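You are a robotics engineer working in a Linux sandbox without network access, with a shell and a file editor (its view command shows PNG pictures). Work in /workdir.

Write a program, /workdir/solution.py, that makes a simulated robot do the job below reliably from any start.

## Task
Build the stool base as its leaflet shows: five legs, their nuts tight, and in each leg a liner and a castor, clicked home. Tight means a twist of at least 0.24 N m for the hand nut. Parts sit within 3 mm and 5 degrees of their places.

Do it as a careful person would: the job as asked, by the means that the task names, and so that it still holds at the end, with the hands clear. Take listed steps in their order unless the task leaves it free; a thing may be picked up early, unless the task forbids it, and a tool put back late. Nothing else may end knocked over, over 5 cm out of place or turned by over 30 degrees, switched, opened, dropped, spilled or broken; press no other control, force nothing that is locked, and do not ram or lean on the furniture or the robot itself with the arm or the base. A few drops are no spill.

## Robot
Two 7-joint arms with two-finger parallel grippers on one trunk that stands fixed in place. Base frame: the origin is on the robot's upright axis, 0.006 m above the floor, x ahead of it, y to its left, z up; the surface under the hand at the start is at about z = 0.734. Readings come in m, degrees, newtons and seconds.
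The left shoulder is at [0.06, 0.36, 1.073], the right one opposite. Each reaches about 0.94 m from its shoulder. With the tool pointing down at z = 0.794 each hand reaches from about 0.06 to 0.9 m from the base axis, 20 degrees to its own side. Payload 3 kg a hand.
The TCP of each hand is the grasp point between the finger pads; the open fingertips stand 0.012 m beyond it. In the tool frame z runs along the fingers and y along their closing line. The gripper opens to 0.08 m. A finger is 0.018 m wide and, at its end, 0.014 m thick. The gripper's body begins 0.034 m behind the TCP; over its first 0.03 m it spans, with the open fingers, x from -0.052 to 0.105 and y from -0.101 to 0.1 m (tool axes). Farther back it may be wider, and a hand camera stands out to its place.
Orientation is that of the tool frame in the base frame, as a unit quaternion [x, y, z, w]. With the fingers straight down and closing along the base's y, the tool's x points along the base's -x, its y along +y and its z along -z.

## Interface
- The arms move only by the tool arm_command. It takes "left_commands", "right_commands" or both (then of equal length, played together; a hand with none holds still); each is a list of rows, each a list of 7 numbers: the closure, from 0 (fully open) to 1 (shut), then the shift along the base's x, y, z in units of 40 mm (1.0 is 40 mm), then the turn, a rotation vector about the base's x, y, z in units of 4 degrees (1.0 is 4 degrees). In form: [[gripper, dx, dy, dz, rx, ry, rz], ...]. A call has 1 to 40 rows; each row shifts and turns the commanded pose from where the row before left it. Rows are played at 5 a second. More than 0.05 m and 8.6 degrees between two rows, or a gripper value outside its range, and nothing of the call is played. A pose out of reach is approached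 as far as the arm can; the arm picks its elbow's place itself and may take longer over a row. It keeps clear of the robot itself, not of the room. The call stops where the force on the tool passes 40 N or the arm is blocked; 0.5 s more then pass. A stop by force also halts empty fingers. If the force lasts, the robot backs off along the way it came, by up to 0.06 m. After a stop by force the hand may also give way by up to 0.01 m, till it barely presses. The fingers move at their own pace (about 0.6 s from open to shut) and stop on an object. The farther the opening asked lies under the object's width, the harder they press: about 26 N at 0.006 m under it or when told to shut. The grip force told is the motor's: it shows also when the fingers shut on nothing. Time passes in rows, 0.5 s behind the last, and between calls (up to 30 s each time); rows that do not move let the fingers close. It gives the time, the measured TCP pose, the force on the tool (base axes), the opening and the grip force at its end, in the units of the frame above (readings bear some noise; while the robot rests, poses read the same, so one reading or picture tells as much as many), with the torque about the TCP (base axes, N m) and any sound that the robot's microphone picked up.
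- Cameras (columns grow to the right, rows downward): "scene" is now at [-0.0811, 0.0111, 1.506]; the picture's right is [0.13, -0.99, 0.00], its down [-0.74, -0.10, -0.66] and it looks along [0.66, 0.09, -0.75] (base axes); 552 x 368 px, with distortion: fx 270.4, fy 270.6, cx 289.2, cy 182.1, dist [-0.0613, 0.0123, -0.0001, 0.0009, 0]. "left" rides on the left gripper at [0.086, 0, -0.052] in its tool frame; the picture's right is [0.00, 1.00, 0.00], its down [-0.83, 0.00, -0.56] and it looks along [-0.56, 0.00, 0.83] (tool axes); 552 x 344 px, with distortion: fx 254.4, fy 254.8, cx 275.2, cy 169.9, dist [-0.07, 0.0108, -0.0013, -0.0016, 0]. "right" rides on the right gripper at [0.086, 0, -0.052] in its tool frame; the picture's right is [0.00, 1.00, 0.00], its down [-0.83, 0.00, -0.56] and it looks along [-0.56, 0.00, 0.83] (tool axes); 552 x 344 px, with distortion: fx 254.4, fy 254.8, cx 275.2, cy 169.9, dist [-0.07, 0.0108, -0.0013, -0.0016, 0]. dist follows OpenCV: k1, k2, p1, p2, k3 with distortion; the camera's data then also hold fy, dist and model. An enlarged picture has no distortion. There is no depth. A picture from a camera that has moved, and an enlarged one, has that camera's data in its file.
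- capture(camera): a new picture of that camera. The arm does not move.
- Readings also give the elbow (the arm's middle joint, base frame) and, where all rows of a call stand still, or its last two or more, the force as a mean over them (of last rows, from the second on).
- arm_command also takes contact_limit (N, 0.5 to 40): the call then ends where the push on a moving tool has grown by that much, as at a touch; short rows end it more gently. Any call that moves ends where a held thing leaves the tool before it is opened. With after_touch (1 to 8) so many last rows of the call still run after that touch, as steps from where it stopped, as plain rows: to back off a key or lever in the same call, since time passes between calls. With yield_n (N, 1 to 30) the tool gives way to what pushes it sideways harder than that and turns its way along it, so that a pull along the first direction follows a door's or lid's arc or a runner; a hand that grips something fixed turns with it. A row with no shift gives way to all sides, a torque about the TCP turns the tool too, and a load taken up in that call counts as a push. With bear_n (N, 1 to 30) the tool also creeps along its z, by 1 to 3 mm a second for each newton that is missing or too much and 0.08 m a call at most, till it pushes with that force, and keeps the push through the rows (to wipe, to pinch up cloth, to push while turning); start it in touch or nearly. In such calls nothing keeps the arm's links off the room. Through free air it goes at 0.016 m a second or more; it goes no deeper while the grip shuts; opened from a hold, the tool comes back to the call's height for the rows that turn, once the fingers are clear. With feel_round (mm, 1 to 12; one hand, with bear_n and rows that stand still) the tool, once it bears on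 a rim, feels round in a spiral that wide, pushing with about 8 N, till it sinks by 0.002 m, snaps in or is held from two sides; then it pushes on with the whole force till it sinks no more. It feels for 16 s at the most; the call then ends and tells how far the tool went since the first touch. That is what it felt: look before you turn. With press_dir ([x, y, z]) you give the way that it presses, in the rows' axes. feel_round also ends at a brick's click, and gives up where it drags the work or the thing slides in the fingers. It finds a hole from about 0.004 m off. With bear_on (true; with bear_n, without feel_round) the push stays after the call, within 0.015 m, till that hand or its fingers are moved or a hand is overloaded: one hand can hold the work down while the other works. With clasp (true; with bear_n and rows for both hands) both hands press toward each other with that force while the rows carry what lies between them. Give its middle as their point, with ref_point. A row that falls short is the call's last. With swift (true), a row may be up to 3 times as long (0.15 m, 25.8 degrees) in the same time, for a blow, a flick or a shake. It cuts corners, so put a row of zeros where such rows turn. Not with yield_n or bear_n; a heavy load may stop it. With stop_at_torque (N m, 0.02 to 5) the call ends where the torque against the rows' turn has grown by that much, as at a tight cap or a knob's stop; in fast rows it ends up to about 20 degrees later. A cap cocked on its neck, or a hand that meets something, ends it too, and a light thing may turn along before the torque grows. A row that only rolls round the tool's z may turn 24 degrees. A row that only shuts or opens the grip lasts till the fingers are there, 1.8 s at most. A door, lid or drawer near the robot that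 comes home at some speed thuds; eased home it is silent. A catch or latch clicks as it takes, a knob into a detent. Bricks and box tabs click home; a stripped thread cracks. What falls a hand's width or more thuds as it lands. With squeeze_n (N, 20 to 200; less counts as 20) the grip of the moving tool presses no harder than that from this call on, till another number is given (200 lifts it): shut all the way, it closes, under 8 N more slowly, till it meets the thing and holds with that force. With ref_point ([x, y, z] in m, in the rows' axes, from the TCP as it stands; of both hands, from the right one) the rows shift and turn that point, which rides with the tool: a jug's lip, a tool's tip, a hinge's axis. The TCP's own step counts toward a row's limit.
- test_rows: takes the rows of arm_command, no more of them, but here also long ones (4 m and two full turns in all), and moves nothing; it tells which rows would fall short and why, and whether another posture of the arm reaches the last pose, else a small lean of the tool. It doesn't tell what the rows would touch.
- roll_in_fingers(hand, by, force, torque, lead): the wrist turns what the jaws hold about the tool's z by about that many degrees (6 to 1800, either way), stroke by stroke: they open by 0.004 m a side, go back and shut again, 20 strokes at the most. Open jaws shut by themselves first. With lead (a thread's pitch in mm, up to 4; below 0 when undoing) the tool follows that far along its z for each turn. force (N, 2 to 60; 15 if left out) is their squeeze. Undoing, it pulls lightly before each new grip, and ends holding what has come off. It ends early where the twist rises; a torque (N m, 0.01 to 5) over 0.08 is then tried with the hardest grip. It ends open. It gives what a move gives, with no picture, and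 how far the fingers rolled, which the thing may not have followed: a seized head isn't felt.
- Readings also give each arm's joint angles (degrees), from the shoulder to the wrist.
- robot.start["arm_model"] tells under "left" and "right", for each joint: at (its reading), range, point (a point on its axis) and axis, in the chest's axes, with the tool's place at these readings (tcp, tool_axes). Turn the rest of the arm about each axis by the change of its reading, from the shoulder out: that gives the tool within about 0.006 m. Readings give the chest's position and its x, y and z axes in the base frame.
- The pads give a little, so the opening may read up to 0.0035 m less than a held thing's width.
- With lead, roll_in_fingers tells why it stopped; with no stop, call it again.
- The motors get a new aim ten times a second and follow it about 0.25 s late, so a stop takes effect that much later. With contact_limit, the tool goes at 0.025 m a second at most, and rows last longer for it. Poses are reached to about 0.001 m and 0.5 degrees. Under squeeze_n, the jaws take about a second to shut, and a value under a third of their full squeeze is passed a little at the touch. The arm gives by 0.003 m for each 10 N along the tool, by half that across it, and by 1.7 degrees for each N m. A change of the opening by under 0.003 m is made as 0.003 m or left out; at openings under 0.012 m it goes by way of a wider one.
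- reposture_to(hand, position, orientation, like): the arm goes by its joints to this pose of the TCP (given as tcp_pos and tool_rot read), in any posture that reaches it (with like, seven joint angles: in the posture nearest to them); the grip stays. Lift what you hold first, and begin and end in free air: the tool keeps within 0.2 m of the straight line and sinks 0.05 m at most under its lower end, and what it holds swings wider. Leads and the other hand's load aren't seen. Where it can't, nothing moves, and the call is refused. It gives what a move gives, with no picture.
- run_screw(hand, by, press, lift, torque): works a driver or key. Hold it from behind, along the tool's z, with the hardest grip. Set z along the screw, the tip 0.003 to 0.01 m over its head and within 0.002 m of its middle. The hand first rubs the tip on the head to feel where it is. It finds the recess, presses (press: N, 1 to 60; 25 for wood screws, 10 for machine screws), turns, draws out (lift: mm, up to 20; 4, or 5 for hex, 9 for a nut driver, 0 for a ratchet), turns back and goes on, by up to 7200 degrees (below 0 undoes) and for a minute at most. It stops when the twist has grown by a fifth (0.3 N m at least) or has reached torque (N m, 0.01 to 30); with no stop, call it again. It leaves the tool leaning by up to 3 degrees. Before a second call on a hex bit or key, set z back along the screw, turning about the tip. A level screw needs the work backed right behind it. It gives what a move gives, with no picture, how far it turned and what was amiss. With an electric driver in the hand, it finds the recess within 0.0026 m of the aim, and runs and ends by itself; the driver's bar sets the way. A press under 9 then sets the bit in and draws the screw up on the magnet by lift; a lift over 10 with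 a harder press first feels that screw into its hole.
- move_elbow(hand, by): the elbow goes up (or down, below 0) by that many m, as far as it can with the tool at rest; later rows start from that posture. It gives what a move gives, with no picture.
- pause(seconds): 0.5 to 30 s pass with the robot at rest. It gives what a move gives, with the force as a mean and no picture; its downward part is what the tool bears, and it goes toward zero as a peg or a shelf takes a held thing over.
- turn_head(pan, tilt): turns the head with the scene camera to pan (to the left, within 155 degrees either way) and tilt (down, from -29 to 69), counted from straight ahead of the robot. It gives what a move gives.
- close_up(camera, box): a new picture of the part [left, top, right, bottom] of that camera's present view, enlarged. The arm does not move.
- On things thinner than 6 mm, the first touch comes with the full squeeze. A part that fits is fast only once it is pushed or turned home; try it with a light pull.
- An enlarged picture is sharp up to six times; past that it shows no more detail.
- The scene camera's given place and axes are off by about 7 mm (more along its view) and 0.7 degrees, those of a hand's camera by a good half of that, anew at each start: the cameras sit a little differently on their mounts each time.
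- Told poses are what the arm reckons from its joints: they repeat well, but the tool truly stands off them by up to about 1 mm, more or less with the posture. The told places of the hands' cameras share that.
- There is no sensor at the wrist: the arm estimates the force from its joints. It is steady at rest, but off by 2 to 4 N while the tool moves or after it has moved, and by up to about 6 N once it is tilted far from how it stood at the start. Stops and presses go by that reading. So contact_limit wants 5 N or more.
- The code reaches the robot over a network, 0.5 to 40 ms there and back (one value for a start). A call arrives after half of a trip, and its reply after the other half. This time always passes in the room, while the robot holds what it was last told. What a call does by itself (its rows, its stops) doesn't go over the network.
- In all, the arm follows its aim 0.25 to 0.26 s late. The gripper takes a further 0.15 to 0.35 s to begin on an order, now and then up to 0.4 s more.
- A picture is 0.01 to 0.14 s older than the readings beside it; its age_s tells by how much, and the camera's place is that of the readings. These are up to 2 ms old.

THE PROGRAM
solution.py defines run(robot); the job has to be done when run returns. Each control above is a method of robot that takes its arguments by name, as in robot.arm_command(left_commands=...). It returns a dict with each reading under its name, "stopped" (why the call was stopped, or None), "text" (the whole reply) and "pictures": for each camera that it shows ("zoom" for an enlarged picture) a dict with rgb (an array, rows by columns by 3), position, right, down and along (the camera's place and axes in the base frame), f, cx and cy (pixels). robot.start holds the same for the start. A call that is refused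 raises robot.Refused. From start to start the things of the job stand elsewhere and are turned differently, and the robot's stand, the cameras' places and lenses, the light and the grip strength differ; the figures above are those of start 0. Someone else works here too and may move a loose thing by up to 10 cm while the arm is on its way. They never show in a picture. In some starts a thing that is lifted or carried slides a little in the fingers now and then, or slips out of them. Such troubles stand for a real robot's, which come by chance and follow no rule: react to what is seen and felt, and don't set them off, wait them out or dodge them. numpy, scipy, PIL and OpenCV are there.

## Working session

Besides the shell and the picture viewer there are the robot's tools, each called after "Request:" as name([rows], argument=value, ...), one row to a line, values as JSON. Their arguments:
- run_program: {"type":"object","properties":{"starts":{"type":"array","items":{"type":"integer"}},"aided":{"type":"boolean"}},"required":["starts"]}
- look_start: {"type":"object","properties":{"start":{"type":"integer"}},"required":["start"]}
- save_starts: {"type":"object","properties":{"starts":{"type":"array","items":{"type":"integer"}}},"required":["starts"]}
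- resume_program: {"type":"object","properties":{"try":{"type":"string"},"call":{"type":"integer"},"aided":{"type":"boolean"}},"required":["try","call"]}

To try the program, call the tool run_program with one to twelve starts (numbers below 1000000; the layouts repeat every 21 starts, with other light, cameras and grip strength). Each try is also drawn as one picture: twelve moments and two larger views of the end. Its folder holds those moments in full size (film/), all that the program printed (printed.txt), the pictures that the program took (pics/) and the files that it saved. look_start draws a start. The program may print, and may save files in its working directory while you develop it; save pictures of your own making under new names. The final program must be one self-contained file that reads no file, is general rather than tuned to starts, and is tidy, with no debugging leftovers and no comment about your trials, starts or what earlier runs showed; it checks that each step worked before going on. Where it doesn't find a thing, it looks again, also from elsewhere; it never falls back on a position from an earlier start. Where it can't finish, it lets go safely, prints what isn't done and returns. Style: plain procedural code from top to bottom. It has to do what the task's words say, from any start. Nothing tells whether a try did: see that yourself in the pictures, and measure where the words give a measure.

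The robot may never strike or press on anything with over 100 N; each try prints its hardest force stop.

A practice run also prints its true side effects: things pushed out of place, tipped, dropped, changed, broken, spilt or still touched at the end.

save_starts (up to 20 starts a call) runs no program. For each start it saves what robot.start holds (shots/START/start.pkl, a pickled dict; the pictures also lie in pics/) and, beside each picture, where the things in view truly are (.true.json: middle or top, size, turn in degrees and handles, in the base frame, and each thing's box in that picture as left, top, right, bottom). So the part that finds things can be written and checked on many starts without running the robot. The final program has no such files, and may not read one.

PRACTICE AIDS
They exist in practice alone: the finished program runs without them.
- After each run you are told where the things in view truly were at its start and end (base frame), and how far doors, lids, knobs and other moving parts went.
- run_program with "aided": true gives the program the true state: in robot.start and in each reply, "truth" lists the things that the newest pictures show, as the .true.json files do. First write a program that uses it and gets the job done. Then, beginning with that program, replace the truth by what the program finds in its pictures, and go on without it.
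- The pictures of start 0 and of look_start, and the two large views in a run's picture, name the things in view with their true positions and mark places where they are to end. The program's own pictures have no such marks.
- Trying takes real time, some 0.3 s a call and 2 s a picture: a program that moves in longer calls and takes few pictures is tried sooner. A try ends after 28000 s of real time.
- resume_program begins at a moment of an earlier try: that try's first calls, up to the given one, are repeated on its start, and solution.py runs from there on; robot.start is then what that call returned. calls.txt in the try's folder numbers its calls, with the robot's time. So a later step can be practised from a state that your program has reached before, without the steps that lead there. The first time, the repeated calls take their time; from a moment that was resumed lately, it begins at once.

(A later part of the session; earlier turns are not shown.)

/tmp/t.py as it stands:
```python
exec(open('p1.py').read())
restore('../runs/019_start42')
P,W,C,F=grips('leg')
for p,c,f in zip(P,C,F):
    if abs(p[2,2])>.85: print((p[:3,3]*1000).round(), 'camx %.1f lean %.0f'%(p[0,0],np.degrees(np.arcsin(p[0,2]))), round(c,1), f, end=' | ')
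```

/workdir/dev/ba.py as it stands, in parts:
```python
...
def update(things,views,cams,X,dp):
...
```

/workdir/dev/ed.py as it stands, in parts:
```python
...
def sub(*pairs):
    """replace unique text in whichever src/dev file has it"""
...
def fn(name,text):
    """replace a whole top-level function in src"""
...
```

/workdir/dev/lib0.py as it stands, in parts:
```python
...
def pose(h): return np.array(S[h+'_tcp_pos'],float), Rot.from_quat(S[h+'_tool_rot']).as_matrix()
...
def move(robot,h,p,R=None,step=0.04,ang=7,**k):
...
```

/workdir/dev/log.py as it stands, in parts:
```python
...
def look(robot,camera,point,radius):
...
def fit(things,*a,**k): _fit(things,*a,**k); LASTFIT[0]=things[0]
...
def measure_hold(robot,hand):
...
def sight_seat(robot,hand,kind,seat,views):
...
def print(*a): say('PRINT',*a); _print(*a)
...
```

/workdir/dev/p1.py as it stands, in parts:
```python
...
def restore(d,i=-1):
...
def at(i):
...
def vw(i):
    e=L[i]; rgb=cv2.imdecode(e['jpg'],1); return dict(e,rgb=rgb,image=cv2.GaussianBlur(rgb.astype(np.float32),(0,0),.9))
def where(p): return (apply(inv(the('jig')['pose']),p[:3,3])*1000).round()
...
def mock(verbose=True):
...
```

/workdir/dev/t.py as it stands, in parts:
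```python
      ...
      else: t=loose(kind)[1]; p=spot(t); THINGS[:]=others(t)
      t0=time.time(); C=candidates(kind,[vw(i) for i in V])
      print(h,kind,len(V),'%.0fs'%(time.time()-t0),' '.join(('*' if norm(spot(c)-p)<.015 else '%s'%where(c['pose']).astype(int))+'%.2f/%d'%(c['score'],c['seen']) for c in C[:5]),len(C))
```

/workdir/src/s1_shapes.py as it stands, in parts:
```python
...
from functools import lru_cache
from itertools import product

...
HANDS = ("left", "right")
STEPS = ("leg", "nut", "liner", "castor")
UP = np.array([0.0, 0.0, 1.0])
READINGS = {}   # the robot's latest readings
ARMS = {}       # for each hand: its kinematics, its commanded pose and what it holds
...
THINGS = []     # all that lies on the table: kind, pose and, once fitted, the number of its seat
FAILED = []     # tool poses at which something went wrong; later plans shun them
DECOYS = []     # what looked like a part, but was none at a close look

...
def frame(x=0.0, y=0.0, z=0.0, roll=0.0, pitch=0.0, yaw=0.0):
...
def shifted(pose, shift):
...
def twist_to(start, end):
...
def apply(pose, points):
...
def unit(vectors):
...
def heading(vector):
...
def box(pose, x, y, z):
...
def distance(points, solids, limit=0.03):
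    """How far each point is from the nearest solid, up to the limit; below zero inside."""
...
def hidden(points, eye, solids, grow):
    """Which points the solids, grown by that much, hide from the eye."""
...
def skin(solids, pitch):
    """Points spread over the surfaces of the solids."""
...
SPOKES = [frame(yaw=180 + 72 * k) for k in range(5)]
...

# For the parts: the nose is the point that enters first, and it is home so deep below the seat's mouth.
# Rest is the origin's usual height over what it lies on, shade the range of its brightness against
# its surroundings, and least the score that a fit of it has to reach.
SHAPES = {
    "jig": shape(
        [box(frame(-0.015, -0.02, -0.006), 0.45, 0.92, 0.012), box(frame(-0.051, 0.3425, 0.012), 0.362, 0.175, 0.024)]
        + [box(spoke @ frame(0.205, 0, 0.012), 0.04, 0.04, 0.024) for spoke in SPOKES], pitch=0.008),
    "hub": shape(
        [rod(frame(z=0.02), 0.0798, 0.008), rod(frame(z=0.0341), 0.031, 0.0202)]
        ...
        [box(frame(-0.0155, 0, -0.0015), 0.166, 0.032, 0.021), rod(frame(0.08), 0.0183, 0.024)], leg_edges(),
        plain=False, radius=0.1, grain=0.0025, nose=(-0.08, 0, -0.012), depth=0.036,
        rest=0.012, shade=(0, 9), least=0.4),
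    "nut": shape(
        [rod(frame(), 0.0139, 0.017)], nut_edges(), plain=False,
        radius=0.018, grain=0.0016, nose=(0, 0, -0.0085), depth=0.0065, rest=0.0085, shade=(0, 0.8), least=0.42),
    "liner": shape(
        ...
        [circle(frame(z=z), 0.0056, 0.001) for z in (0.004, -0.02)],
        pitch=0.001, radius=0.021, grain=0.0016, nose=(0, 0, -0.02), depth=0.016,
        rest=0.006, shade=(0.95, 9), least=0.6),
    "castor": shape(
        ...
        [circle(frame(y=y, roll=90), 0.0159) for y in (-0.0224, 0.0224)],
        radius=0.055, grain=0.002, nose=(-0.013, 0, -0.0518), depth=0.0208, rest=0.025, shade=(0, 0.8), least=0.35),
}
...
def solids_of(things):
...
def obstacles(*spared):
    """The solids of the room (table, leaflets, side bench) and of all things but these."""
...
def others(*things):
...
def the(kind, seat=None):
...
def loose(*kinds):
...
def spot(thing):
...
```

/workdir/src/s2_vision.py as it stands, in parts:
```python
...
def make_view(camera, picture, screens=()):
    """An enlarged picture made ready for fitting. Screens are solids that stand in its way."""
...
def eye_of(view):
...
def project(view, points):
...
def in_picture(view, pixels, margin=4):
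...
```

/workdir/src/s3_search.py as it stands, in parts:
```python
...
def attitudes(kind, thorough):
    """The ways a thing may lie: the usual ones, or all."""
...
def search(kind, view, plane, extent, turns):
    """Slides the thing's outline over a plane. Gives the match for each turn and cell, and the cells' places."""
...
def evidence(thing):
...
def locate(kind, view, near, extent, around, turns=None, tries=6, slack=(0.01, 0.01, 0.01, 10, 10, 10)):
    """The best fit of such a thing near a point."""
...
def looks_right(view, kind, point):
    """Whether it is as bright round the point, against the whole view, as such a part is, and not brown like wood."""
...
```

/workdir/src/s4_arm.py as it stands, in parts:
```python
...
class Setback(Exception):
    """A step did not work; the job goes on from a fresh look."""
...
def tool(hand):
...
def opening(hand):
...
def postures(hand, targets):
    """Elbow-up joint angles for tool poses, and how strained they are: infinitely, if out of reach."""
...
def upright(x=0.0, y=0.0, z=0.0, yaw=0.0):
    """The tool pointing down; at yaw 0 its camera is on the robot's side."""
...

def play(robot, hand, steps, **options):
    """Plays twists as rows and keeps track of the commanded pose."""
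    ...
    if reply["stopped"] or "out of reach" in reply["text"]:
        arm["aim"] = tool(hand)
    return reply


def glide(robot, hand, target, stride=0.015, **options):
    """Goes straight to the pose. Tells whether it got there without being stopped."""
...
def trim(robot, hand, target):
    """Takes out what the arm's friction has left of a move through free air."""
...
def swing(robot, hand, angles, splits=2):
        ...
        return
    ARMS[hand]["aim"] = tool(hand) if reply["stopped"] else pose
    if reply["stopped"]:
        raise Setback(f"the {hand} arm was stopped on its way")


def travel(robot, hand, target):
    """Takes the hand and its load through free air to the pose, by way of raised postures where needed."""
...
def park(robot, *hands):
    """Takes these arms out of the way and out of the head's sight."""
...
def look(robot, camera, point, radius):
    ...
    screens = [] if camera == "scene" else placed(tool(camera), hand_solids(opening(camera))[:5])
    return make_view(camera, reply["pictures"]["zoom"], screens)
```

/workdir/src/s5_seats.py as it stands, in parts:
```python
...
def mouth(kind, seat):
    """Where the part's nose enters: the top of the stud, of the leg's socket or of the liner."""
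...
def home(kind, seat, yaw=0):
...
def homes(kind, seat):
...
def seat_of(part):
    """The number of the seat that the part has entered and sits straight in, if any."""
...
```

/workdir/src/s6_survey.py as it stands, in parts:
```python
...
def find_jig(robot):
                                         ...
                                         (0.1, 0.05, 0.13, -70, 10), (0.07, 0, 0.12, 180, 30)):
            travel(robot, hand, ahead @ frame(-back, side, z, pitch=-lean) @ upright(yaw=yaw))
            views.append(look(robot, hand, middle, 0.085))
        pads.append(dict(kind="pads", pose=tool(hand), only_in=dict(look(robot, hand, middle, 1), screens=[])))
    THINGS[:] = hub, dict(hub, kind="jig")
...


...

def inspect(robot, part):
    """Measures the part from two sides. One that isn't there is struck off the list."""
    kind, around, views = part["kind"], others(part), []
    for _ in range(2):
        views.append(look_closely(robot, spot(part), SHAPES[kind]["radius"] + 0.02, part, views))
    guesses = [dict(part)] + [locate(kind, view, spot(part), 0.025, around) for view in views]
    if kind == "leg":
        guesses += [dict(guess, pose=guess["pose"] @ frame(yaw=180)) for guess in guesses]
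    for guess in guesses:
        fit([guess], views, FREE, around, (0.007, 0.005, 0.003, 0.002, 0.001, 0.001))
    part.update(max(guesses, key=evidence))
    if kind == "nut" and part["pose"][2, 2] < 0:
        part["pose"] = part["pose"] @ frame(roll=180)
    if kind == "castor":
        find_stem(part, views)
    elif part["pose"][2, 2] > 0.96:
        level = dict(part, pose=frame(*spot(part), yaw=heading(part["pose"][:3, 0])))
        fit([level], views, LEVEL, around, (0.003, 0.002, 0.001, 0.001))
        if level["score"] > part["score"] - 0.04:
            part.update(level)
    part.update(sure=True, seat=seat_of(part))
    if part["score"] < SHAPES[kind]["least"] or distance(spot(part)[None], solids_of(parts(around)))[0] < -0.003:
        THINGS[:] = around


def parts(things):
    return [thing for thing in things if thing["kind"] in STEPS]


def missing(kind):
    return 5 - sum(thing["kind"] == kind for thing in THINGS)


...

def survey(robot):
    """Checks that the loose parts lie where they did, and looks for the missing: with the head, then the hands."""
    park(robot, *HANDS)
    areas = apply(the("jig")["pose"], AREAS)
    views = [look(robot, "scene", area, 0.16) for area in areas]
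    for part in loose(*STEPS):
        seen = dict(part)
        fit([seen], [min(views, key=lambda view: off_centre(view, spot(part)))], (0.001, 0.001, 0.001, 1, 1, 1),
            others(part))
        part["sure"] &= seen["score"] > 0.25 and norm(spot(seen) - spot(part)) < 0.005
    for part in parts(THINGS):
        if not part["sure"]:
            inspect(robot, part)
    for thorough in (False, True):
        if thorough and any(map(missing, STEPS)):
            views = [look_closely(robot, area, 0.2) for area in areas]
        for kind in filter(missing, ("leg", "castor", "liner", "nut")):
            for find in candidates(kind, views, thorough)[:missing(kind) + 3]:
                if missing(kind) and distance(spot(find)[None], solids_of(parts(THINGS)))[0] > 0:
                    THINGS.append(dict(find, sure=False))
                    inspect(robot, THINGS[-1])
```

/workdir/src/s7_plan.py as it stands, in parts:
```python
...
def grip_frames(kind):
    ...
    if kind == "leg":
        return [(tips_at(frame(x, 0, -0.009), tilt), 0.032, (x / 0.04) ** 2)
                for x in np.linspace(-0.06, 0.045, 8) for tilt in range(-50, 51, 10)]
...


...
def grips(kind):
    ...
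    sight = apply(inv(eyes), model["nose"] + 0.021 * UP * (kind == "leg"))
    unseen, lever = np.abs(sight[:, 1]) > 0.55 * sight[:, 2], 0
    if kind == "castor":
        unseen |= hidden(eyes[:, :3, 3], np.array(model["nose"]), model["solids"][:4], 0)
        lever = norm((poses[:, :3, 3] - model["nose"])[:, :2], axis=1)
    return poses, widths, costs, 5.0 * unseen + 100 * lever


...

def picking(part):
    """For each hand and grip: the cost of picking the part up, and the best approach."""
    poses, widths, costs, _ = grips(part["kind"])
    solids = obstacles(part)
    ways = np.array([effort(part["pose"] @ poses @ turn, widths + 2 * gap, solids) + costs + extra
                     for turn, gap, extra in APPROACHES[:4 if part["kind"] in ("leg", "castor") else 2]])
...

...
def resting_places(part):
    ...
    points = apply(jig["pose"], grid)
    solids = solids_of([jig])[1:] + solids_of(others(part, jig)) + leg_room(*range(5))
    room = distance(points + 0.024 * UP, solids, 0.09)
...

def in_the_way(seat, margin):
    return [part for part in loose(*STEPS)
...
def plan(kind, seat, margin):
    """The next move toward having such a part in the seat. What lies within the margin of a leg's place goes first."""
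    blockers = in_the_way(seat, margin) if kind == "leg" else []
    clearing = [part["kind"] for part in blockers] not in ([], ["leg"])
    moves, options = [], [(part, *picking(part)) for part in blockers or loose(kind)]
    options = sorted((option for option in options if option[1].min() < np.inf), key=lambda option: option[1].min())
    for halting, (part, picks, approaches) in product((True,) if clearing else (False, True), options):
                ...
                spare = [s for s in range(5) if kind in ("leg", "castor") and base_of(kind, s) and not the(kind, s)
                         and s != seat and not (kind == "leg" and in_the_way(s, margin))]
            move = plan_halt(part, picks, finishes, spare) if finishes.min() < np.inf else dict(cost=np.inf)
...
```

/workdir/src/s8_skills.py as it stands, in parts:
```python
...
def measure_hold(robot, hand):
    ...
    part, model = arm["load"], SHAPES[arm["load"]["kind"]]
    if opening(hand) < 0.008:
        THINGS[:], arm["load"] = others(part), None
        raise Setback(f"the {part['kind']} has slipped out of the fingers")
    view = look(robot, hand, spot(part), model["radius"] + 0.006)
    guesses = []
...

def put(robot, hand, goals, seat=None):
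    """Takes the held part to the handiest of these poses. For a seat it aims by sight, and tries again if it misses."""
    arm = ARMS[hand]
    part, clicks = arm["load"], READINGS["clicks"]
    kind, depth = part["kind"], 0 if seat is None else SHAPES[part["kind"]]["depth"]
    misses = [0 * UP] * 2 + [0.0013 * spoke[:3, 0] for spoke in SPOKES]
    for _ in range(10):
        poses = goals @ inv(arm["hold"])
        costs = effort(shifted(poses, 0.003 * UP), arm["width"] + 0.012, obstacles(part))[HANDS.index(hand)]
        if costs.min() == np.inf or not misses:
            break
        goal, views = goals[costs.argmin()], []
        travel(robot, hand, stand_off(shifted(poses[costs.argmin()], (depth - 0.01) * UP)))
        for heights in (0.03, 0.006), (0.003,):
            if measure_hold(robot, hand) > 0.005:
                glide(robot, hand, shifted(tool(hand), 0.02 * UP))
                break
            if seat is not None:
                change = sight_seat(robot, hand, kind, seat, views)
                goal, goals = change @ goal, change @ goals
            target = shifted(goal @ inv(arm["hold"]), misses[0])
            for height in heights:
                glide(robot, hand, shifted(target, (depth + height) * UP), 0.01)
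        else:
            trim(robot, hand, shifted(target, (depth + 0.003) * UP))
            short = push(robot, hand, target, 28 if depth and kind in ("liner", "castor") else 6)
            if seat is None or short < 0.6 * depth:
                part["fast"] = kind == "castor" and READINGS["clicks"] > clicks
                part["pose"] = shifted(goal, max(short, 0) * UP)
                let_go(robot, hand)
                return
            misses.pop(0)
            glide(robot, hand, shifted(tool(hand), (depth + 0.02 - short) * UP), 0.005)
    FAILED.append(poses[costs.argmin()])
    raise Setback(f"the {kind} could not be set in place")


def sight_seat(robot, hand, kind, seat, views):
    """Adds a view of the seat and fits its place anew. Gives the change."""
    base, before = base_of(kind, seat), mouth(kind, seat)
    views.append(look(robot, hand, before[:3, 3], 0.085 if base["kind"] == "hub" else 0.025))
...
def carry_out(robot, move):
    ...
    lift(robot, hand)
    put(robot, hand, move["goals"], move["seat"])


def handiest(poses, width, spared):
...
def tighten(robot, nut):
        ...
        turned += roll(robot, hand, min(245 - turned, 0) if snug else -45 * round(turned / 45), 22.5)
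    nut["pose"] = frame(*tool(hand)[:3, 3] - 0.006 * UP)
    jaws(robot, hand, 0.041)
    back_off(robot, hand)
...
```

```bash
cd /workdir/dev; cat > e.py <<'EOF'
from ed import *
fn('doubt','''
def promise(find):
    """How likely the find is a part: less so where close looks have found none."""
    return evidence(find) * 0.5 ** sum(d["kind"] == find["kind"] and norm(spot(d) - spot(find)) < 0.025 for d in DECOYS)
''')
fn('candidates','''
def sightings(kind, view):
    """The places where this view shows something like such a part and no part is known, the likeliest first."""
    jig, eye, solids, known = the("jig")["pose"], eye_of(view)[:3, 3], obstacles(), solids_of(parts(THINGS))
    match, places = search(kind, view, frame(*view["target"]), 0.26, attitudes(kind, False))
    best = match.max(0) * in_picture(view, project(view, places))
    is_peak = (best == cv2.dilate(best, np.ones((15, 15)))) & (best > 0.13)
    for point in places[is_peak][np.argsort(-best[is_peak])]:
        ray = point + np.arange(0.06, -0.04, -0.002)[:, None] * (eye - point) / (eye - point)[2]
        point = ray[np.argmax(distance(ray - SHAPES[kind]["rest"] * UP, solids) < 0)]
        x, y, _ = apply(inv(jig), point)
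        if (abs(x) < 0.31 and -0.475 < y < 0.8 and looks_right(view, kind, point)
                and not hidden(point[None], eye, known + view["screens"], 0)[0]):
            yield point


def candidates(kind, views):
    """What may be the missing parts of this kind, the likeliest first."""
    finds = []
    for view in views:
        for point in islice(sightings(kind, view), missing(kind) + 3):
            finds.append(locate(kind, view, point, 0.012, THINGS, attitudes(kind, kind != "leg"), 4, NEAR))
            fit(finds[-1:], [other for other in views if off_centre(other, point) < 1], NEAR, THINGS)
    return [find for find in finds if find["score"] > 0.7 * SHAPES[kind]["least"]]
''')
sub('from itertools import product','from itertools import islice, product',
'''    return make_view(camera, reply["pictures"]["zoom"], screens)''','''    return dict(make_view(camera, reply["pictures"]["zoom"], screens), target=point)''')
EOF
python3 e.py; sed -i "s/return dict(e,rgb=rgb,/return dict(e,target=e['point'],rgb=rgb,/" p1.py; sed -i 's/C=candidates(kind,\[vw(i) for i in V\])/C=sorted([c for c in candidates(kind,[vw(i) for i in V]) if distance(spot(c)[None],solids_of(parts(THINGS)))[0]>0],key=promise)[::-1]/; s/%.2f\/%d.%(c\[.score.\],c\[.seen.\])/%.2f\/%d'"'"'%(c["score"],evidence(c))/; s/C\[:5\]/C[:7]/' t.py; python3 t.py
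```

```text
[66, 67, 68, 69, 70, 71, 138, 139, 140, 141, 142, 143, 220, 221, 222, 223, 224, 225, 288, 289, 290, 291, 292, 293, 308, 309, 310, 311, 312, 313, 330, 331, 332, 333, 334, 335, 350, 351, 352, 353, 354, 355, 370, 371, 372, 373, 374, 375, 395, 396, 397, 398, 399, 400, 417, 418, 419, 420, 421, 422, 471, 472, 473, 474, 475, 476]
66 nut 6 3s [ 11 272  43]0.50/148 [ 11 272  43]0.50/147 [-63 273  43]0.50/145 [-64 272  44]0.50/145 [-66 272  45]0.50/145 *0.57/109 *0.56/108 18
66 nut 12 7s *0.43/142 *0.43/142 *0.43/142 [-67 271  46]0.35/104 [ 11 272  43]0.32/96 [ 11 272  44]0.32/96 [ 11 272  44]0.31/92 14
66 liner 6 3s *0.89/173 *0.87/171 [-209  334   34]0.82/166 [ 289 -314   -9]0.60/113 [ 302 -279  -19]0.58/105 5
66 liner 12 8s *0.79/307 *0.79/307 *0.78/306 *0.78/305 [ 288 -194  -11]0.43/208 [ 288 -313   -8]0.50/140 6
66 castor 6 7s *0.61/242 *0.61/241 *0.62/238 *0.62/192 [-11  -3  69]0.26/32 [-285 -105   13]0.30/31 [-29   0  53]0.25/23 8
66 castor 12 12s *0.55/334 *0.55/334 *0.53/317 *0.54/314 *0.53/274 [-20 411  39]0.45/182 [ 19 386  72]0.30/107 8
308 nut 6 3s *0.56/106 *0.56/106 *0.56/106 [-55 -77  26]0.45/91 [-36 -50  61]0.57/81 [ 19 367  72]0.48/77 [302 -65  -6]0.56/70 17
308 nut 12 6s *0.51/150 *0.51/149 *0.51/149 *0.51/149 *0.51/148 [-53 -78  23]0.35/77 [-37 -50  63]0.36/66 8
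308 liner 6 3s *0.89/174 *0.88/173 [-209  334   34]0.82/167 [ 302 -286  -19]0.58/105 [ 284 -185   -9]0.56/86 5
308 liner 12 6s *0.75/362 *0.75/362 *0.75/362 [ 93 334  33]0.52/289 [ 93 334  33]0.51/287 [-58 334  33]0.54/270 [-58 334  33]0.54/270 8
308 castor 6 6s *0.62/249 *0.62/248 [-52 -79  67]0.40/245 *0.63/194 [-33 -63  54]0.43/151 [-61 -59  38]0.36/113 [-38  62  58]0.40/94 9
308 castor 12 14s *0.55/442 *0.55/437 *0.55/435 *0.51/400 *0.48/353 *0.43/343 [-47 -79  62]0.29/143 11
```

```bash
cd /workdir/dev; cat > e.py <<'EOF'
from ed import *
fn('survey','''
def survey(robot):
    """Checks that the loose parts lie where they did, and looks for the missing: with the head, then the hands."""
    park(robot, *HANDS)
    areas = apply(the("jig")["pose"], AREAS)
    views = [look(robot, "scene", area, 0.16) for area in areas]
    for part in loose(*STEPS):
        seen = dict(part)
        fit([seen], [min(views, key=lambda view: off_centre(view, spot(part)))], (0.001, 0.001, 0.001, 1, 1, 1),
            others(part))
        part["sure"] &= seen["score"] > 0.25 and norm(spot(seen) - spot(part)) < 0.005
    for part in parts(THINGS):
        if not part["sure"]:
            inspect(robot, part)
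    for with_hands in (False, True):
        if with_hands and any(map(missing, STEPS)):
            for area, tile in zip(areas, views[:]):
                SWEEPS.append(look_closely(robot, area, 0.2, None, [tile] + SWEEPS[-len(areas)::-len(areas)][:2]))
                views.append(SWEEPS[-1])
        for kind in filter(missing, ("leg", "castor", "liner", "nut")):
            finds = candidates(kind, views)
            for _ in range(missing(kind) + 3):
                finds = sorted(filter(has_room, finds), key=promise)
                if finds and missing(kind):
                    THINGS.append(finds.pop())
                    inspect(robot, THINGS[-1])
''')
fn('inspect','''
def inspect(robot, part):
    """Measures the part from two sides. One that isn't there is struck off the list."""
    kind, around, views, before = part["kind"], others(part), [], dict(part)
    for _ in range(2):
        views.append(look_closely(robot, spot(part), SHAPES[kind]["radius"] + 0.02, part, views))
    guesses = [dict(part)] + [locate(kind, view, spot(part), 0.025, around) for view in views]
    guesses += [dict(guess, pose=guess["pose"] @ frame(yaw=yaw))
                for guess in guesses for yaw in {"leg": [180], "nut": [15, 30]}.get(kind, [])]
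    for guess in guesses:
        fit([guess], views, FREE, around, (0.007, 0.005, 0.003, 0.002, 0.001, 0.001))
    part.update(max(guesses, key=evidence))
    if kind == "nut" and part["pose"][2, 2] < 0:
        part["pose"] = part["pose"] @ frame(roll=180)
    if kind == "castor":
        find_stem(part, views)
    elif part["pose"][2, 2] > 0.96:
        level = dict(part, pose=frame(*spot(part), yaw=heading(part["pose"][:3, 0])))
        fit([level], views, LEVEL, around, (0.003, 0.002, 0.001, 0.001))
        if level["score"] > part["score"] - 0.04:
            part.update(level)
    expected = "sure" in before and norm(spot(part) - spot(before)) < 0.005
    part.update(sure=True, seat=seat_of(part))
    if part["score"] < SHAPES[kind]["least"] * (0.7 if expected else 1) or not has_room(part):
        THINGS[:] = around
        DECOYS.append(before)


def has_room(part):
    """Whether no other part lies where this one is thought to."""
    return distance(spot(part)[None], solids_of(parts(others(part))))[0] > 0.7 * SHAPES[part["kind"]]["rest"] - 0.002
''')
sub('''DECOYS = [] ''','''SWEEPS = []     # the views taken in search of missing parts; later ones come from other sides
DECOYS = [] ''')
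# find_jig: skip unreachable views
sub('''            travel(robot, hand, ahead @ frame(-back, side, z, pitch=-lean) @ upright(yaw=yaw))
            views.append(look(robot, hand, middle, 0.085))
''','''            poses = np.array([ahead @ frame(-back, side, z, pitch=-lean) @ upright(yaw=yaw + turn)
                              for turn in (0, 15, -15, 30, -30)])
            travel(robot, hand, poses[np.argmax(postures(hand, poses)[1] < np.inf)])
            views.append(look(robot, hand, middle, 0.085))
''')
EOF
python3 e.py; cat > t.py <<'EOF'
exec(open('p1.py').read())
for s,m in ((65,(.535,.05,.783)),(70,(.57,.08,.778))):
  restore('../runs/020_start%d'%s); print([ (e['camera'],e['point'].round(3)) for e in L[-3:-1]],len(L)); middle=L[-2]['point']
  for hand in HANDS:
    ahead = frame(*middle, yaw=heading(middle - ARMS[hand]["point"][0]))
    for back, side, z, yaw, lean in ((0.1, -0.05, 0.13, 70, 10), (0.12, 0, 0.1, 0, 0), (0.12, 0, 0.16, 0, 22),(0.1, 0.05, 0.13, -70, 10), (0.07, 0, 0.12, 180, 30)):
        a,st=postures(hand,np.array([ahead @ frame(-back, side, z, pitch=-lean) @ upright(yaw=yaw+t) for t in (0,15,-15,30,-30)])); print(hand,a[0].round(),st)
EOF
python3 t.py
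```

```text
[('left', array([0.54, 0.06, 0.79])), ('left', array([0.54, 0.06, 0.79]))] 11
left [ 38.  -3.   0. 150.  -3.  23.  79.] [0.2  0.23 0.2  1.07 0.2 ]
left [ 32.   1.  -0. 148.  -0.  31.  -0.] [0.08 0.08 0.08 0.08 0.08]
left [ 32. -12.  -0. 158.  -0.   9.  -0.] [inf inf inf inf inf]
left [ 26.  -3.   0. 150.   3.  23. -79.] [0.2 0.2 0.2 0.2 0.2]
left [  32.    4.   -0.  156.    0.  -10. -180.] [2.31 2.31 2.87 2.3   inf]
right [ 36.   8.   0. 136.   2.  26. -77.] [0. 0. 0. 0. 0.]
right [ 42.  11.  -0. 134.  -0.  35.  -0.] [0. 0. 0. 0. 0.]
right [ 42.  -1.   0. 148.  -0.  11.  -0.] [0.18 0.18 0.18 0.18 0.18]
right [ 47.   8.   0. 136.  -2.  26.  77.] [0.   0.   0.01 0.   0.74]
right [  41.   13.    0.  142.   -1.   -5. -179.] [1.01 1.47 1.01  inf 1.01]
[('left', array([0.58, 0.1 , 0.76])), ('left', array([0.58, 0.1 , 0.76]))] 11
left [ 33.   5.  -0. 148.  -3.  18.  79.] [0.06 0.1  0.06 0.95 0.06]
left [ 27.   8.  -0. 146.  -0.  26.   0.] [0. 0. 0. 0. 0.]
left [ 27.  -3.  -0. 158.  -0.   3.   0.] [inf inf inf inf inf]
left [ 21.   5.  -0. 148.   3.  18. -79.] [0.06 0.06 0.06 0.06 0.06]
left [  27.   12.   -0.  152.   -0.  -15. -180.] [2.3  2.3  2.86 2.3   inf]
right [ 37.  19.  -0. 126.   2.  25. -77.] [0. 0. 0. 0. 0.]
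right [ 42.  22.  -0. 123.  -0.  35.   0.] [0. 0. 0. 0. 0.]
right [ 42.  11.   0. 138.  -0.   9.   0.] [0.2 0.2 0.2 0.2 0.2]
right [ 46.  19.   0. 126.  -2.  25.  77.] [0.   0.   0.01 0.   0.69]
right [  41.   24.   -0.  131.   -2.   -5. -178.] [0.99 1.4  0.99  inf 0.99]
```

```bash
cd /workdir/dev; cat > e.py <<'EOF'
from ed import *
sub('''            poses = np.array([ahead @ frame(-back, side, z, pitch=-lean) @ upright(yaw=yaw + turn)
                              for turn in (0, 15, -15, 30, -30)])
            travel(robot, hand, poses[np.argmax(postures(hand, poses)[1] < np.inf)])
''','''            poses = np.array([ahead @ frame(-back, side, z, pitch=8 * i - lean) @ upright(yaw=yaw) for i in range(6)])
            travel(robot, hand, poses[np.argmin(postures(hand, poses)[1] + range(6))])
''')
sub('''# For the parts: the nose is the point that enters first, and it is home so deep below the seat's mouth.
''','''# For the parts: the nose is the point that enters first, and it is home so deep below the seat's mouth.
# Higher than rim over its home it may still catch on an edge, and is pressed with no more than its touch (N).
''','''nose=(-0.08, 0, -0.012), depth=0.036,
''','''nose=(-0.08, 0, -0.012), depth=0.036, rim=0.006, touch=3.5,
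''','''nose=(0, 0, -0.0085), depth=0.0065, rest=0.0085,''','''nose=(0, 0, -0.0085), depth=0.0065, rim=0.0035, touch=3.5,
        rest=0.0085,''','''nose=(0, 0, -0.02), depth=0.016,
''','''nose=(0, 0, -0.02), depth=0.016, rim=0.013, touch=6.5,
''','''nose=(-0.013, 0, -0.0518), depth=0.0208, rest=0.025,''','''nose=(-0.013, 0, -0.0518), depth=0.0208, rim=0.008, touch=5,
        rest=0.025,''')
sub('''0.032, (x / 0.04) ** 2)''','''0.032, (x / 0.07) ** 2)''',
'''    unseen, lever = np.abs(sight[:, 1]) > 0.55 * sight[:, 2], 0
    if kind == "castor":
        unseen |= hidden(eyes[:, :3, 3], np.array(model["nose"]), model["solids"][:4], 0)
        lever = norm((poses[:, :3, 3] - model["nose"])[:, :2], axis=1)
    return poses, widths, costs, 5.0 * unseen + 100 * lever
''','''    unseen = np.abs(sight[:, 1]) > 0.55 * sight[:, 2]
    if kind == "castor":
        unseen |= hidden(eyes[:, :3, 3], np.array(model["nose"]), model["solids"][:4], 0)
    lever = norm((poses[:, :3, 3] - model["nose"])[:, :2], axis=1)
    return poses, widths, costs, 5.0 * unseen + {"castor": 100 * lever, "leg": (lever / 0.065) ** 4}.get(kind, 0)
''')
# slips
sub('''        arm["aim"] = tool(hand)
    return reply
''','''        arm["aim"] = tool(hand)
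    check_load(hand)
    return reply
''','''    ARMS[hand]["aim"] = tool(hand) if reply["stopped"] else pose
''','''    ARMS[hand]["aim"] = tool(hand) if reply["stopped"] else pose
    check_load(hand)
''','''def play(robot, hand, steps, **options):''','''def check_load(hand):
    """A part that has left the fingers will first be looked for straight below."""
    part = ARMS[hand]["load"]
    if part and (opening(hand) < 0.004 or "left the tool" in str(READINGS["stopped"])):
        fall = np.arange(0, -0.5, -0.002)[:, None] * UP
        landed = distance(spot(part) + fall, obstacles(part)) < SHAPES[part["kind"]]["rest"]
        part.update(pose=shifted(part["pose"], fall[landed.argmax()]), seat=None, sure=False)
        ARMS[hand]["load"] = None
        raise Setback(f"the {part['kind']} has slipped out of the fingers")


def play(robot, hand, steps, **options):''','''    if opening(hand) < 0.008:
        THINGS[:], arm["load"] = others(part), None
        raise Setback(f"the {part['kind']} has slipped out of the fingers")
''','')
fn('push','''
def push(robot, hand, target, force, rim=np.inf, touch=0.0):
    """Goes straight down toward the pose till the tool bears with that force or something clicks, and eases off.

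    While more than rim short, it bears with a light touch only and feels round in a spiral where it catches.
    The arm's give would push the tool outward, so the aim leans inward and yields to side forces.
    Gives how far the tool stayed short of the pose.
    """
    arm, rest, clicks = ARMS[hand], np.array(READINGS[hand + "_ft_force"]), READINGS["clicks"]
    inward = unit(arm["point"][0, :2] - target[:2, 3])
    give, caught_at, feels = (tool(hand) - arm["aim"])[2, 3], np.inf, 0
    for _ in range(90):
        load, off = READINGS[hand + "_ft_force"] - rest, twist_to(target, tool(hand))
        limit = touch if off[2] > rim else force
        if off[2] < caught_at - 0.003:
            caught_at, feels = off[2], 0
        if norm(load) > limit + 10 or off[2] < -0.003 or norm(off[:2]) > 0.005:
            break
        if load[2] < limit:
            growth = (tool(hand) - arm["aim"])[2, 3] - give
            give += growth
            aside = 0.35 * growth * inward * (load[2] > 2.5) + (load - load.clip(-2, 2))[:2] / 4000
            play(robot, hand, [np.r_[aside, -np.clip((limit - load[2]) / 2000, 0.001, 0.003), -0.5 * off[3:]]])
        elif off[2] > rim and feels < 16:
            feels += 1
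            play(robot, hand, [np.r_[0.00016 * (feels + 2) * SPOKES[feels % 5][:3, 0], 0, 0, 0]])
        else:
            break
        if READINGS["stopped"] or READINGS["clicks"] > clicks:
            break
    short = (tool(hand) - target)[2, 3]
    glide(robot, hand, tool(hand), 0.008)
    return short
''')
fn('put','''
def put(robot, hand, goals, seat=None):
    """Takes the held part to the handiest of these poses. At a seat it aims by sight, and tries again if it misses."""
    arm = ARMS[hand]
    part, clicks = arm["load"], READINGS["clicks"]
    kind, model = part["kind"], SHAPES[part["kind"]]
    depth, rim = (0, np.inf) if seat is None else (model["depth"], model["rim"])
    for _ in range(4):
        poses = goals @ inv(arm["hold"])
        costs = effort(shifted(poses, 0.003 * UP), arm["width"] + 0.012, obstacles(part))[HANDS.index(hand)]
        if costs.min() == np.inf:
            break
        goal, views = goals[costs.argmin()], []
        travel(robot, hand, stand_off(shifted(poses[costs.argmin()], (depth - 0.01) * UP)))
        for height in 0.006, 0.003:
            if measure_hold(robot, hand) > 0.005:
                glide(robot, hand, shifted(tool(hand), 0.02 * UP))
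                break
            if seat is not None:
                change = sight_seat(robot, hand, kind, seat, views)
                goal, goals = change @ goal, change @ goals
            target = goal @ inv(arm["hold"])
            hover(robot, hand, shifted(target, (depth + height) * UP))
        else:
            trim(robot, hand, shifted(target, (depth + 0.003) * UP))
            short = push(robot, hand, target, 28 if depth and kind in STEPS[2:] else 6, rim, model["touch"])
            if short < rim:
                part["fast"] = kind == "castor" and READINGS["clicks"] > clicks
                part["pose"] = shifted(goal, max(short, 0) * UP)
                let_go(robot, hand)
                return
            glide(robot, hand, shifted(tool(hand), max(depth - short, 0) * UP + 0.02 * UP), 0.005)
    FAILED.append(poses[costs.argmin()])
    raise Setback(f"the {kind} could not be set in place")


def hover(robot, hand, pose):
    """Lowers the held part to a pose in free air."""
    if (tool(hand) - pose)[2, 3] > 0.024:
        glide(robot, hand, shifted(pose, 0.024 * UP), 0.01, contact_limit=9)
    if READINGS["stopped"] or not glide(robot, hand, pose, 0.005, contact_limit=9):
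        FAILED.append(pose)
        glide(robot, hand, shifted(tool(hand), 0.04 * UP))
        raise Setback("something is in the way")
''')
fn('leg_room','''
def room_for(kind, *seats):
    """The solids of the parts to come, whichever way they will face."""
    return solids_of([dict(kind=kind, pose=pose) for seat in seats for pose in homes(kind, seat)[::6]])
''')
sub('leg_room(*range(5))','room_for("leg", *range(5)) + room_for("castor", *range(5))')
fn('in_the_way','''
def in_the_way(kind, seat, margin):
    """The loose parts within the margin of the room for this one, and those that it would shut in."""
    room, found = room_for(kind, seat), []
    for part in loose(*STEPS):
        gap = distance(skin(solids_of([part]), 0.005) + 0.01 * UP * (kind == "leg"), room, 0.1).min()
        may_be_shut_in = gap < 0.1 and kind in ("leg", "castor") and not part.get("halted")
        if gap < margin or may_be_shut_in and picking(part, room)[0].min() > picking(part)[0].min() + 4:
            found.append(part)
    return found
''')
sub('''def picking(part):
    """For each hand and grip: the cost of picking the part up, and the best approach."""''','''def picking(part, to_come=()):
    """For each hand and grip: the cost of picking the part up, and the best approach."""''','''    solids = obstacles(part)
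    ways =''','''    solids = obstacles(part) + list(to_come)
    ways =''',
''' What lies within the margin of a leg's place goes first."""
    blockers = in_the_way(seat, margin) if kind == "leg" else []
    clearing = [part["kind"] for part in blockers] not in ([], ["leg"])
    moves, options = [], [(part, *picking(part)) for part in blockers or loose(kind)]
''',''' What is in its way goes first."""
    blockers = in_the_way(kind, seat, margin)
    clearing = [part["kind"] for part in blockers] not in ([], [kind])
    moves, options = [], [(part, *picking(part)) for part in blockers or loose(kind)]
''','''and s != seat and not (kind == "leg" and in_the_way(s, margin))]''','''and s != seat and all(other is part for other in in_the_way(kind, s, margin))]''',
'''    put(robot, hand, move["goals"], move["seat"])
''','''    put(robot, hand, move["goals"], move["seat"])
    part["halted"] = True
''','''    nut["pose"] = frame(*tool(hand)[:3, 3] - 0.006 * UP)
''','''    nut["pose"] = tool(hand) @ inv(upright(z=0.006, yaw=22.5))
''')
EOF
python3 e.py; cat > t.py <<'EOF'
exec(open('p1.py').read())
for s in sys.argv[1:]:
    L=restore('../runs/020_start'+s); k=next(i for i,e in enumerate(L) if e.get('radius') in (.108,.063) ); at(k); t=time.time()
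    print(s,' '.join(mock(False)),'%.0fs'%(time.time()-t),flush=True)
EOF
(python3 t.py 71 63 64 66 68 & python3 t.py 69 72 73 74 67; wait)
```

```text
71 caL2:1 caL-:7 caL3:0 caL4:4 caL1:5 caL0:5 16s
69 liL4:1 caL2:1 caL3:0 caL4:5 caL-:6 caR1:3 caL0:6 19s
72 caR2:4 caL3:4 caL4:5 caR1:4 caL-:6 caL0:3 13s
63 caL-:4 leL3:1 leR4:2 leL1:1 leR0:1 nuL2:0 nuL3:0 nuL4:0 nuL1:0 nuL0:0 liL2:2 liL3:1 liL4:0 liL1:0 liL0:0 caL2:2 caL3:4 caL4:4 caR1:4 caL-:6 caL0:3 59s
64 leL1:1 nuL1:0 liL1:1 caL0:3 caR2:1 caL3:6 caL4:6 caL1:6 caL-:6 caL0:4 24s
73 caL-:7 leR4:1 leR1:1 leR0:1 nuL2:0 nuL3:0 nuL4:0 nuL1:0 nuR0:0 liR2:2 liL3:1 liL4:0 liL1:0 liL0:0 caL2:5 caL3:5 caL-:7 caL4:4 caL-:7 caR1:3 FAIL castor0 75s
74 caL-:4 leL3:1 leL4:1 leR1:2 leR0:1 nuL2:0 nuL3:0 nuL4:0 nuL1:0 nuL0:1 liL2:1 liL3:0 liL4:0 liL1:0 liL0:1 caL2:1 caL3:4 caL4:4 caL1:4 caR0:6 52s
66 caL-:7 leR4:1 leL1:1 leR0:1 nuL2:0 nuL3:0 nuL4:0 nuL1:0 nuL0:0 liR2:1 liL3:1 liL4:0 liL1:0 liL0:0 caR2:4 caL3:4 caL4:5 caL-:6 caR1:3 caL-:6 caL0:3 67s
67 leL4:1 leR1:2 leR-:4 leR0:1 nuL2:0 nuL3:0 nuL4:0 nuL1:0 FAIL nut0 liL2:2 liL3:1 liL4:0 liL1:0 liL0:0 caL2:5 caL3:1 caL-:6 caL4:4 caL1:6 caL0:5 42s
68 caL-:4 leR4:2 leR1:1 leR0:1 nuL2:1 nuL3:0 nuL4:0 nuL1:0 nuL0:1 liL-:3 liR2:1 liL3:2 liL4:0 liL1:0 liL0:1 caR2:5 caL3:2 caR4:6 caL-:5 caR1:3 caL-:6 caL0:4 79s
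```

```bash
cd /workdir/dev; cat > t.py <<'EOF'
exec(open('p1.py').read())
L=restore('../runs/020_start73'); k=next(i for i,e in enumerate(L) if e.get('radius') in (.108,.063) ); at(k)
print([where(c['pose']) for c in loose('castor')])
for kind in STEPS[:3]:
    for s in range(5):
        if not the(kind,s): loose(kind)[0].update(pose=home(kind,s),seat=s)
mock()
c=loose('castor')[0]; print(where(c['pose']),picking(c)[0].min(1),len(resting_places(c)))
EOF
python3 t.py; ./o 020_start73 "inspect.* castor|PLAN.* castor" 150
```

```text
[array([ 29., 189.,  23.]), array([-207.,  464.,   11.]), array([-154.,  156.,   23.]), array([-53., 202.,  48.])]
castor 2 castor [-53. 202.  48.] left cost 4.9 grip [9. 0. 8.] 45 0 lean 3 cam+0.0 slant 0 -> 2 [ 160. -124.   87.] lean 50 cam-0.8 slant 0 3.5s
castor 3 castor [-154.  156.   23.] left cost 5.0 grip [  0. -16.   0.] 50 0 lean 30 cam+0.5 slant -0 -> 3 [159. 129.  88.] lean 60 cam-0.9 slant 0 2.4s
castor 4 castor [ 29. 189.  23.] left cost 6.5 grip [  0. -16.   0.] 50 0 lean 0 cam-0.0 slant 0 -> None [-160. -115.   22.] lean 0 cam+0.0 slant -0 6.4s
castor 4 castor [-160. -115.   22.] left cost 4.1 grip [  0. -16.   0.] 50 0 lean 45 cam+0.7 slant -0 -> 4 [-66. 218.  87.] lean 45 cam-0.7 slant 0 1.1s
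castor 1 castor [-207.  464.   11.] left cost 7.4 grip [  0. -16.   0.] 50 0 lean 15 cam+0.3 slant -0 -> None [-190. -235.   22.] lean 15 cam+0.3 slant -0 3.8s
castor 1 castor [-190. -235.   22.] right cost 3.4 grip [0. 0. 0.] 50 0 lean 30 cam+0.5 slant -0 -> 1 [ -57. -195.   87.] lean 60 cam-0.9 slant 0 1.7s
FAIL castor0
#60 inspect v34 castor [29 189 23] 0.62>0.69 moved 2 seat None err [92.8 -1.8 -13.3] tilt 90/12
#64 inspect v36 castor [-207 464 11] 0.58>0.61 moved 4 seat None err [0.2 -0.3 -0.6] tilt 90/90
#68 inspect v38 castor [-154 156 23] 0.56>0.66 moved 3 seat None err [0.1 0.2 -0.3] tilt 90/90
#72 inspect v40 castor [-2 224 18] 0.43>0.21 moved 16 seat None GONE err [54 36.2 -23.5] tilt 65/12
#76 inspect v42 castor [-53 202 48] 0.39>0.56 moved 6 seat None err [-13.6 -0.1 4] tilt 53/12
#137 inspect v72 castor [28 189 23] 0.55>0.59 moved 32 seat None GONE err [81.1 -17.9 -13] tilt 90/12
#141 inspect v74 castor [-119 -318 68] 0.44>0.21 moved 29 seat None GONE err [79.4 -441.8 45.2] tilt 92/90
#253 PLAN leg 4 castor [-53 202 48] left cost 7.3 grip [0 -16 0] 50 0 lean 31 cam-0.5 slant -8 -> None lean 60 cam+0.9 6s
#284 inspect v96 castor [-140 579 11] 0.54>0.68 moved 1 seat None err [0.6 0.5 -0.3] tilt 90/90
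#464 inspect v128 castor [229 416 17] 0.41>0.56 moved 15 seat None err [382 -138.5 10.5] tilt 109/90
#1420 PLAN castor 2 castor [-140 579 11] left cost 5.6 grip [0 -16 0] 50 0 lean 45 cam+0.7 -> 2 lean 47 cam-0.7 slant -15 2s
#1463 PLAN castor 3 castor [-154 156 23] left cost 5.1 grip [0 -16 0] 50 0 lean 30 cam+0.5 -> 3 lean 60 cam-0.9 2s
#1502 PLAN castor 4 castor [29 189 23] left cost 6.5 grip [0 -16 0] 50 0 lean 0 cam-0.0 -> None lean 0 cam-0.0 6s
#1528 inspect v258 castor [-9 171 22] 0.69>0.17 moved 42 seat None GONE err [-161.3 24.2 -42.9] tilt 131/0
#1533 inspect v260 castor [126 205 23] 0.66>0.67 moved 1 seat None err [-26.8 74.2 -51.2] tilt 90/0
#1533 PLAN castor 4 castor [126 205 23] left cost 6.0 grip [0 -16 0] 50 0 lean 30 cam+0.5 -> 4 lean 61 cam-0.8 slant 15 1s
#1573 PLAN castor 1 castor [229 416 17] left cost 6.8 grip [0 0 0] 50 0 lean 11 cam-0.2 slant -2 -> None lean 30 cam-0.5 4s
#1606 inspect v272 castor [-174 -236 23] 0.48>0.69 moved 0 seat None err [-346.6 -129.7 -51.2] tilt 90/0
#1606 PLAN castor 1 castor [-174 -236 23] right cost 3.6 grip [0 0 0] 50 0 lean 30 cam+0.5 -> 1 lean 60 cam-0.9 1s
#1648 PLAN castor 0 castor [-207 464 11] left cost 7.6 grip [0 -16 0] 50 0 lean 15 cam+0.3 -> None lean 15 cam+0.3 4s
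#1663 PLAN castor 0 castor [-206 464 11] left cost 7.9 grip [0 -16 0] 50 0 lean 45 cam+0.7 -> None lean 45 cam+0.7 4s
#1692 inspect v291 castor [-147 -354 23] 0.68>0.69 moved 1 seat None err [-0.4 -0.1 0] tilt 90/90
#1692 PLAN castor 0 castor [-147 -354 23] right cost 3.4 grip [0 0 0] 50 0 lean 30 cam+0.5 -> 0 lean 60 cam-0.9 1sTraceback (most recent call last):
  File "/workdir/dev/t.py", line 8, in <module>
    c=loose('castor')[0]; print(where(c['pose']),picking(c)[0].min(1),len(resting_places(c)))
      ~~~~~~~~~~~~~~~^^^
IndexError: list index out of range
```

```bash
cd /workdir/dev; cat > c1.py <<'EOF'
exec(open('p1.py').read())
# simulate the head pass of the first survey, with the first known places as truth
for s in sys.argv[1:]:
    L=restore(glob.glob('../runs/'+s+'*')[0]); k=max(range(26,90),key=lambda i:(sum(bool(t.get('sure')) for t in L[i]['things'][2:]),-i)); at(k); J=the('jig')['pose']; T=[t for t in THINGS[2:] if t.get('sure')]
    if '020_start73' in s: T.append(dict(kind='castor',pose=J@frame(.229,.416,.017)))
    if '020_start67' in s: T.append(dict(kind='nut',pose=J@frame(.099,.278,.033)))
    del THINGS[2:]; V=[vw(i) for i in range(20,26)]; out=[]; t0=time.time()
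    for kind in ("leg", "castor", "liner", "nut"):
        finds=candidates(kind,V); out.append(kind)
        for _ in range(missing(kind)+3):
            finds=sorted(filter(has_room,finds),key=promise)
            if finds and missing(kind):
                f=finds.pop(); t=min([t for t in T if t['kind']==kind],key=lambda t:norm(spot(t)-spot(f))); d=norm(spot(t)-spot(f))
                if d<.025 and not any(t is x for x in THINGS): THINGS.append(t); out.append('%.0f'%(d*1000))
                else: DECOYS.append(f); out.append('X%s'%where(f['pose']).astype(int))
        if missing(kind): out.append('MISS %s'%[where(t['pose']) for t in T if t['kind']==kind and not any(t is x for x in THINGS)])
    print(s,*out,'%.0fs'%(time.time()-t0),flush=True)
EOF
(python3 c1.py 020_start{71,63,64,66,68} & python3 c1.py 020_start{69,72,73,74,67}; wait)
```

```text
020_start71 leg 3 4 2 2 3 castor 5 8 8 9 14 liner 7 7 6 5 4 nut 5 3 2 X[ 12 -56  41] 4 3 25s
020_start69 leg 2 1 3 1 2 castor 9 5 3 7 5 liner 7 6 11 5 4 nut 3 3 3 3 2 27s
020_start63 leg 2 3 1 1 8 castor 7 3 5 1 9 liner 6 8 7 5 3 nut 3 4 2 2 3 21s
020_start72 leg 2 3 4 3 3 castor 3 2 4 9 2 liner 6 5 10 5 3 nut 2 3 3 3 X[ 12 -63  41] 9 23s
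020_start64 leg 7 6 2 1 6 castor 2 5 8 3 8 liner 5 4 5 5 3 nut 2 3 2 2 8 24s
020_start73 leg 5 6 4 3 2 castor 5 11 X[-10 214  10] 5 X[ -2 451   4] X[-55  -3  77] 19 X[-292 -173   24] MISS [array([-154.,  156.,   23.])] liner 6 5 5 5 3 nut 4 X[-74 231  75] 5 3 X[-12 458 -11] 10 3 23s
020_start66 leg 2 4 2 1 3 castor 5 5 4 2 6 liner 7 6 11 1 5 nut 3 2 X[-80 239  85] X[-35 258  40] 3 11 2 25s
020_start74 leg 3 3 1 1 2 castor 6 4 9 3 X[117 271  46] 3 liner 4 4 5 4 0 nut 3 3 2 X[ 21 -56  33] X[-41 -54  39] 3 2 23s
020_start68 leg 5 3 4 1 1 castor 11 5 6 6 X[-249  276  -19] 6 liner 4 3 4 3 1 nut 2 3 3 X[ 11 -55  40] 3 X[-46 -61  41] X[-62   9  34] 3 21s
020_start67 leg 3 1 1 1 1 castor 6 9 8 4 5 liner 6 11 6 4 2 nut 2 3 3 1 2 20s
```

```bash
cd /workdir/dev; cat > e.py <<'EOF'
from ed import *
fn('promise','''
def promise(find):
    """How likely the find is a part: less so where close looks have found none."""
    letdowns = sum(decoy["kind"] == find["kind"] and norm(spot(decoy) - spot(find)) < 0.025 for decoy in DECOYS)
    return (find["score"] - 0.24) * np.sqrt(find["seen"]) / 2 ** letdowns
''')
sub('np.ones((15, 15))','np.ones((25, 25))','missing(kind) + 3):\n            finds.append','missing(kind) + 4):\n            finds.append','for _ in range(missing(kind) + 3):','for _ in range(missing(kind) + 4):')
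EOF
python3 e.py; sed -i 's/missing(kind)+3/missing(kind)+4/' c1.py; (python3 c1.py 020_start{71,63,64,66,68} & python3 c1.py 020_start{69,72,73,74,67}; wait)
```

```text
020_start71 leg 3 4 2 2 3 castor 8 8 5 9 14 liner 7 7 6 5 4 nut 5 3 2 4 3 21s
020_start69 leg 2 3 1 1 2 castor 8 5 3 7 5 liner 7 11 6 5 4 nut 3 3 3 3 2 24s
020_start63 leg 2 3 1 1 8 castor 4 8 1 5 9 liner 8 6 7 5 3 nut 4 3 2 3 2 20s
020_start72 leg 3 2 4 3 3 castor 4 4 4 2 9 liner 6 10 5 5 3 nut 4 3 3 3 2 20s
020_start64 leg 7 6 2 1 6 castor 2 5 8 3 8 liner 5 5 4 5 3 nut 2 4 2 1 3 22s
020_start73 leg 5 6 3 4 2 castor 5 X[-28 207  27] 5 11 X[ -2 451   4] X[-254  364  -12] 21 X[-292 -173   24] MISS [array([-154.,  156.,   23.])] liner 6 5 5 5 3 nut 4 5 4 3 3 22s
020_start66 leg 2 4 2 1 3 castor 6 4 5 3 6 liner 7 11 6 5 5 nut 4 5 X[-80 239  85] 3 2 2 21s
020_start74 leg 3 3 1 2 1 castor 6 5 9 3 3 liner 4 4 5 4 0 nut 3 3 2 X[ 21 -56  33] 3 2 21s
020_start68 leg 5 3 4 1 1 castor 11 6 5 6 6 liner 4 3 4 3 1 nut 2 3 3 3 3 22s
020_start67 leg 3 1 1 1 1 castor 7 8 9 4 5 liner 11 6 6 4 2 nut 2 4 3 1 2 21s
```

```bash
cd /workdir/dev; cat > t.py <<'EOF'
exec(open('p1.py').read())
L=restore('../runs/020_start73'); at(26); del THINGS[2:]; J=the('jig')['pose']; p=apply(J,(-.154,.156,.023))
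for i in range(20,26):
    v=vw(i)
    if not in_picture(v,project(v,p)): continue
    m,pl=search('castor',v,frame(*v['target']),.26,attitudes('castor',False)); b=m.max(0); near=norm(project(v,pl)-project(v,p),axis=-1)<15
    q=pl[near][b[near].argmax()]
    pixels = project(v, skin([box(frame(*q), *[0.012] * 3)], 0.007)).astype(np.float32)
    colour = np.median(cv2.remap(v["image"], pixels[None], None, cv2.INTER_LINEAR)[0], axis=0) + 3
    print(i,b[near].max(),looks_right(v,'castor',q),colour,np.median(v["image"][::4, ::4].mean(2)),[where(frame(*x)) for x in islice(sightings('castor',v),9)])
EOF
python3 t.py; python3 sv.py 020_start73 20r 22r 42
```

```text
22 0.53172386 False [76.05 70.73 64.74] 87.845764 [array([-49., 206.,  48.]), array([-30.,  -1.,  62.]), array([-131.,  269.,   48.]), array([-53., 270.,  48.]), array([ 20., 267.,  48.]), array([-31., -55.,  48.]), array([-30.,  59.,  48.]), array([-77., -42.,  24.])]
```

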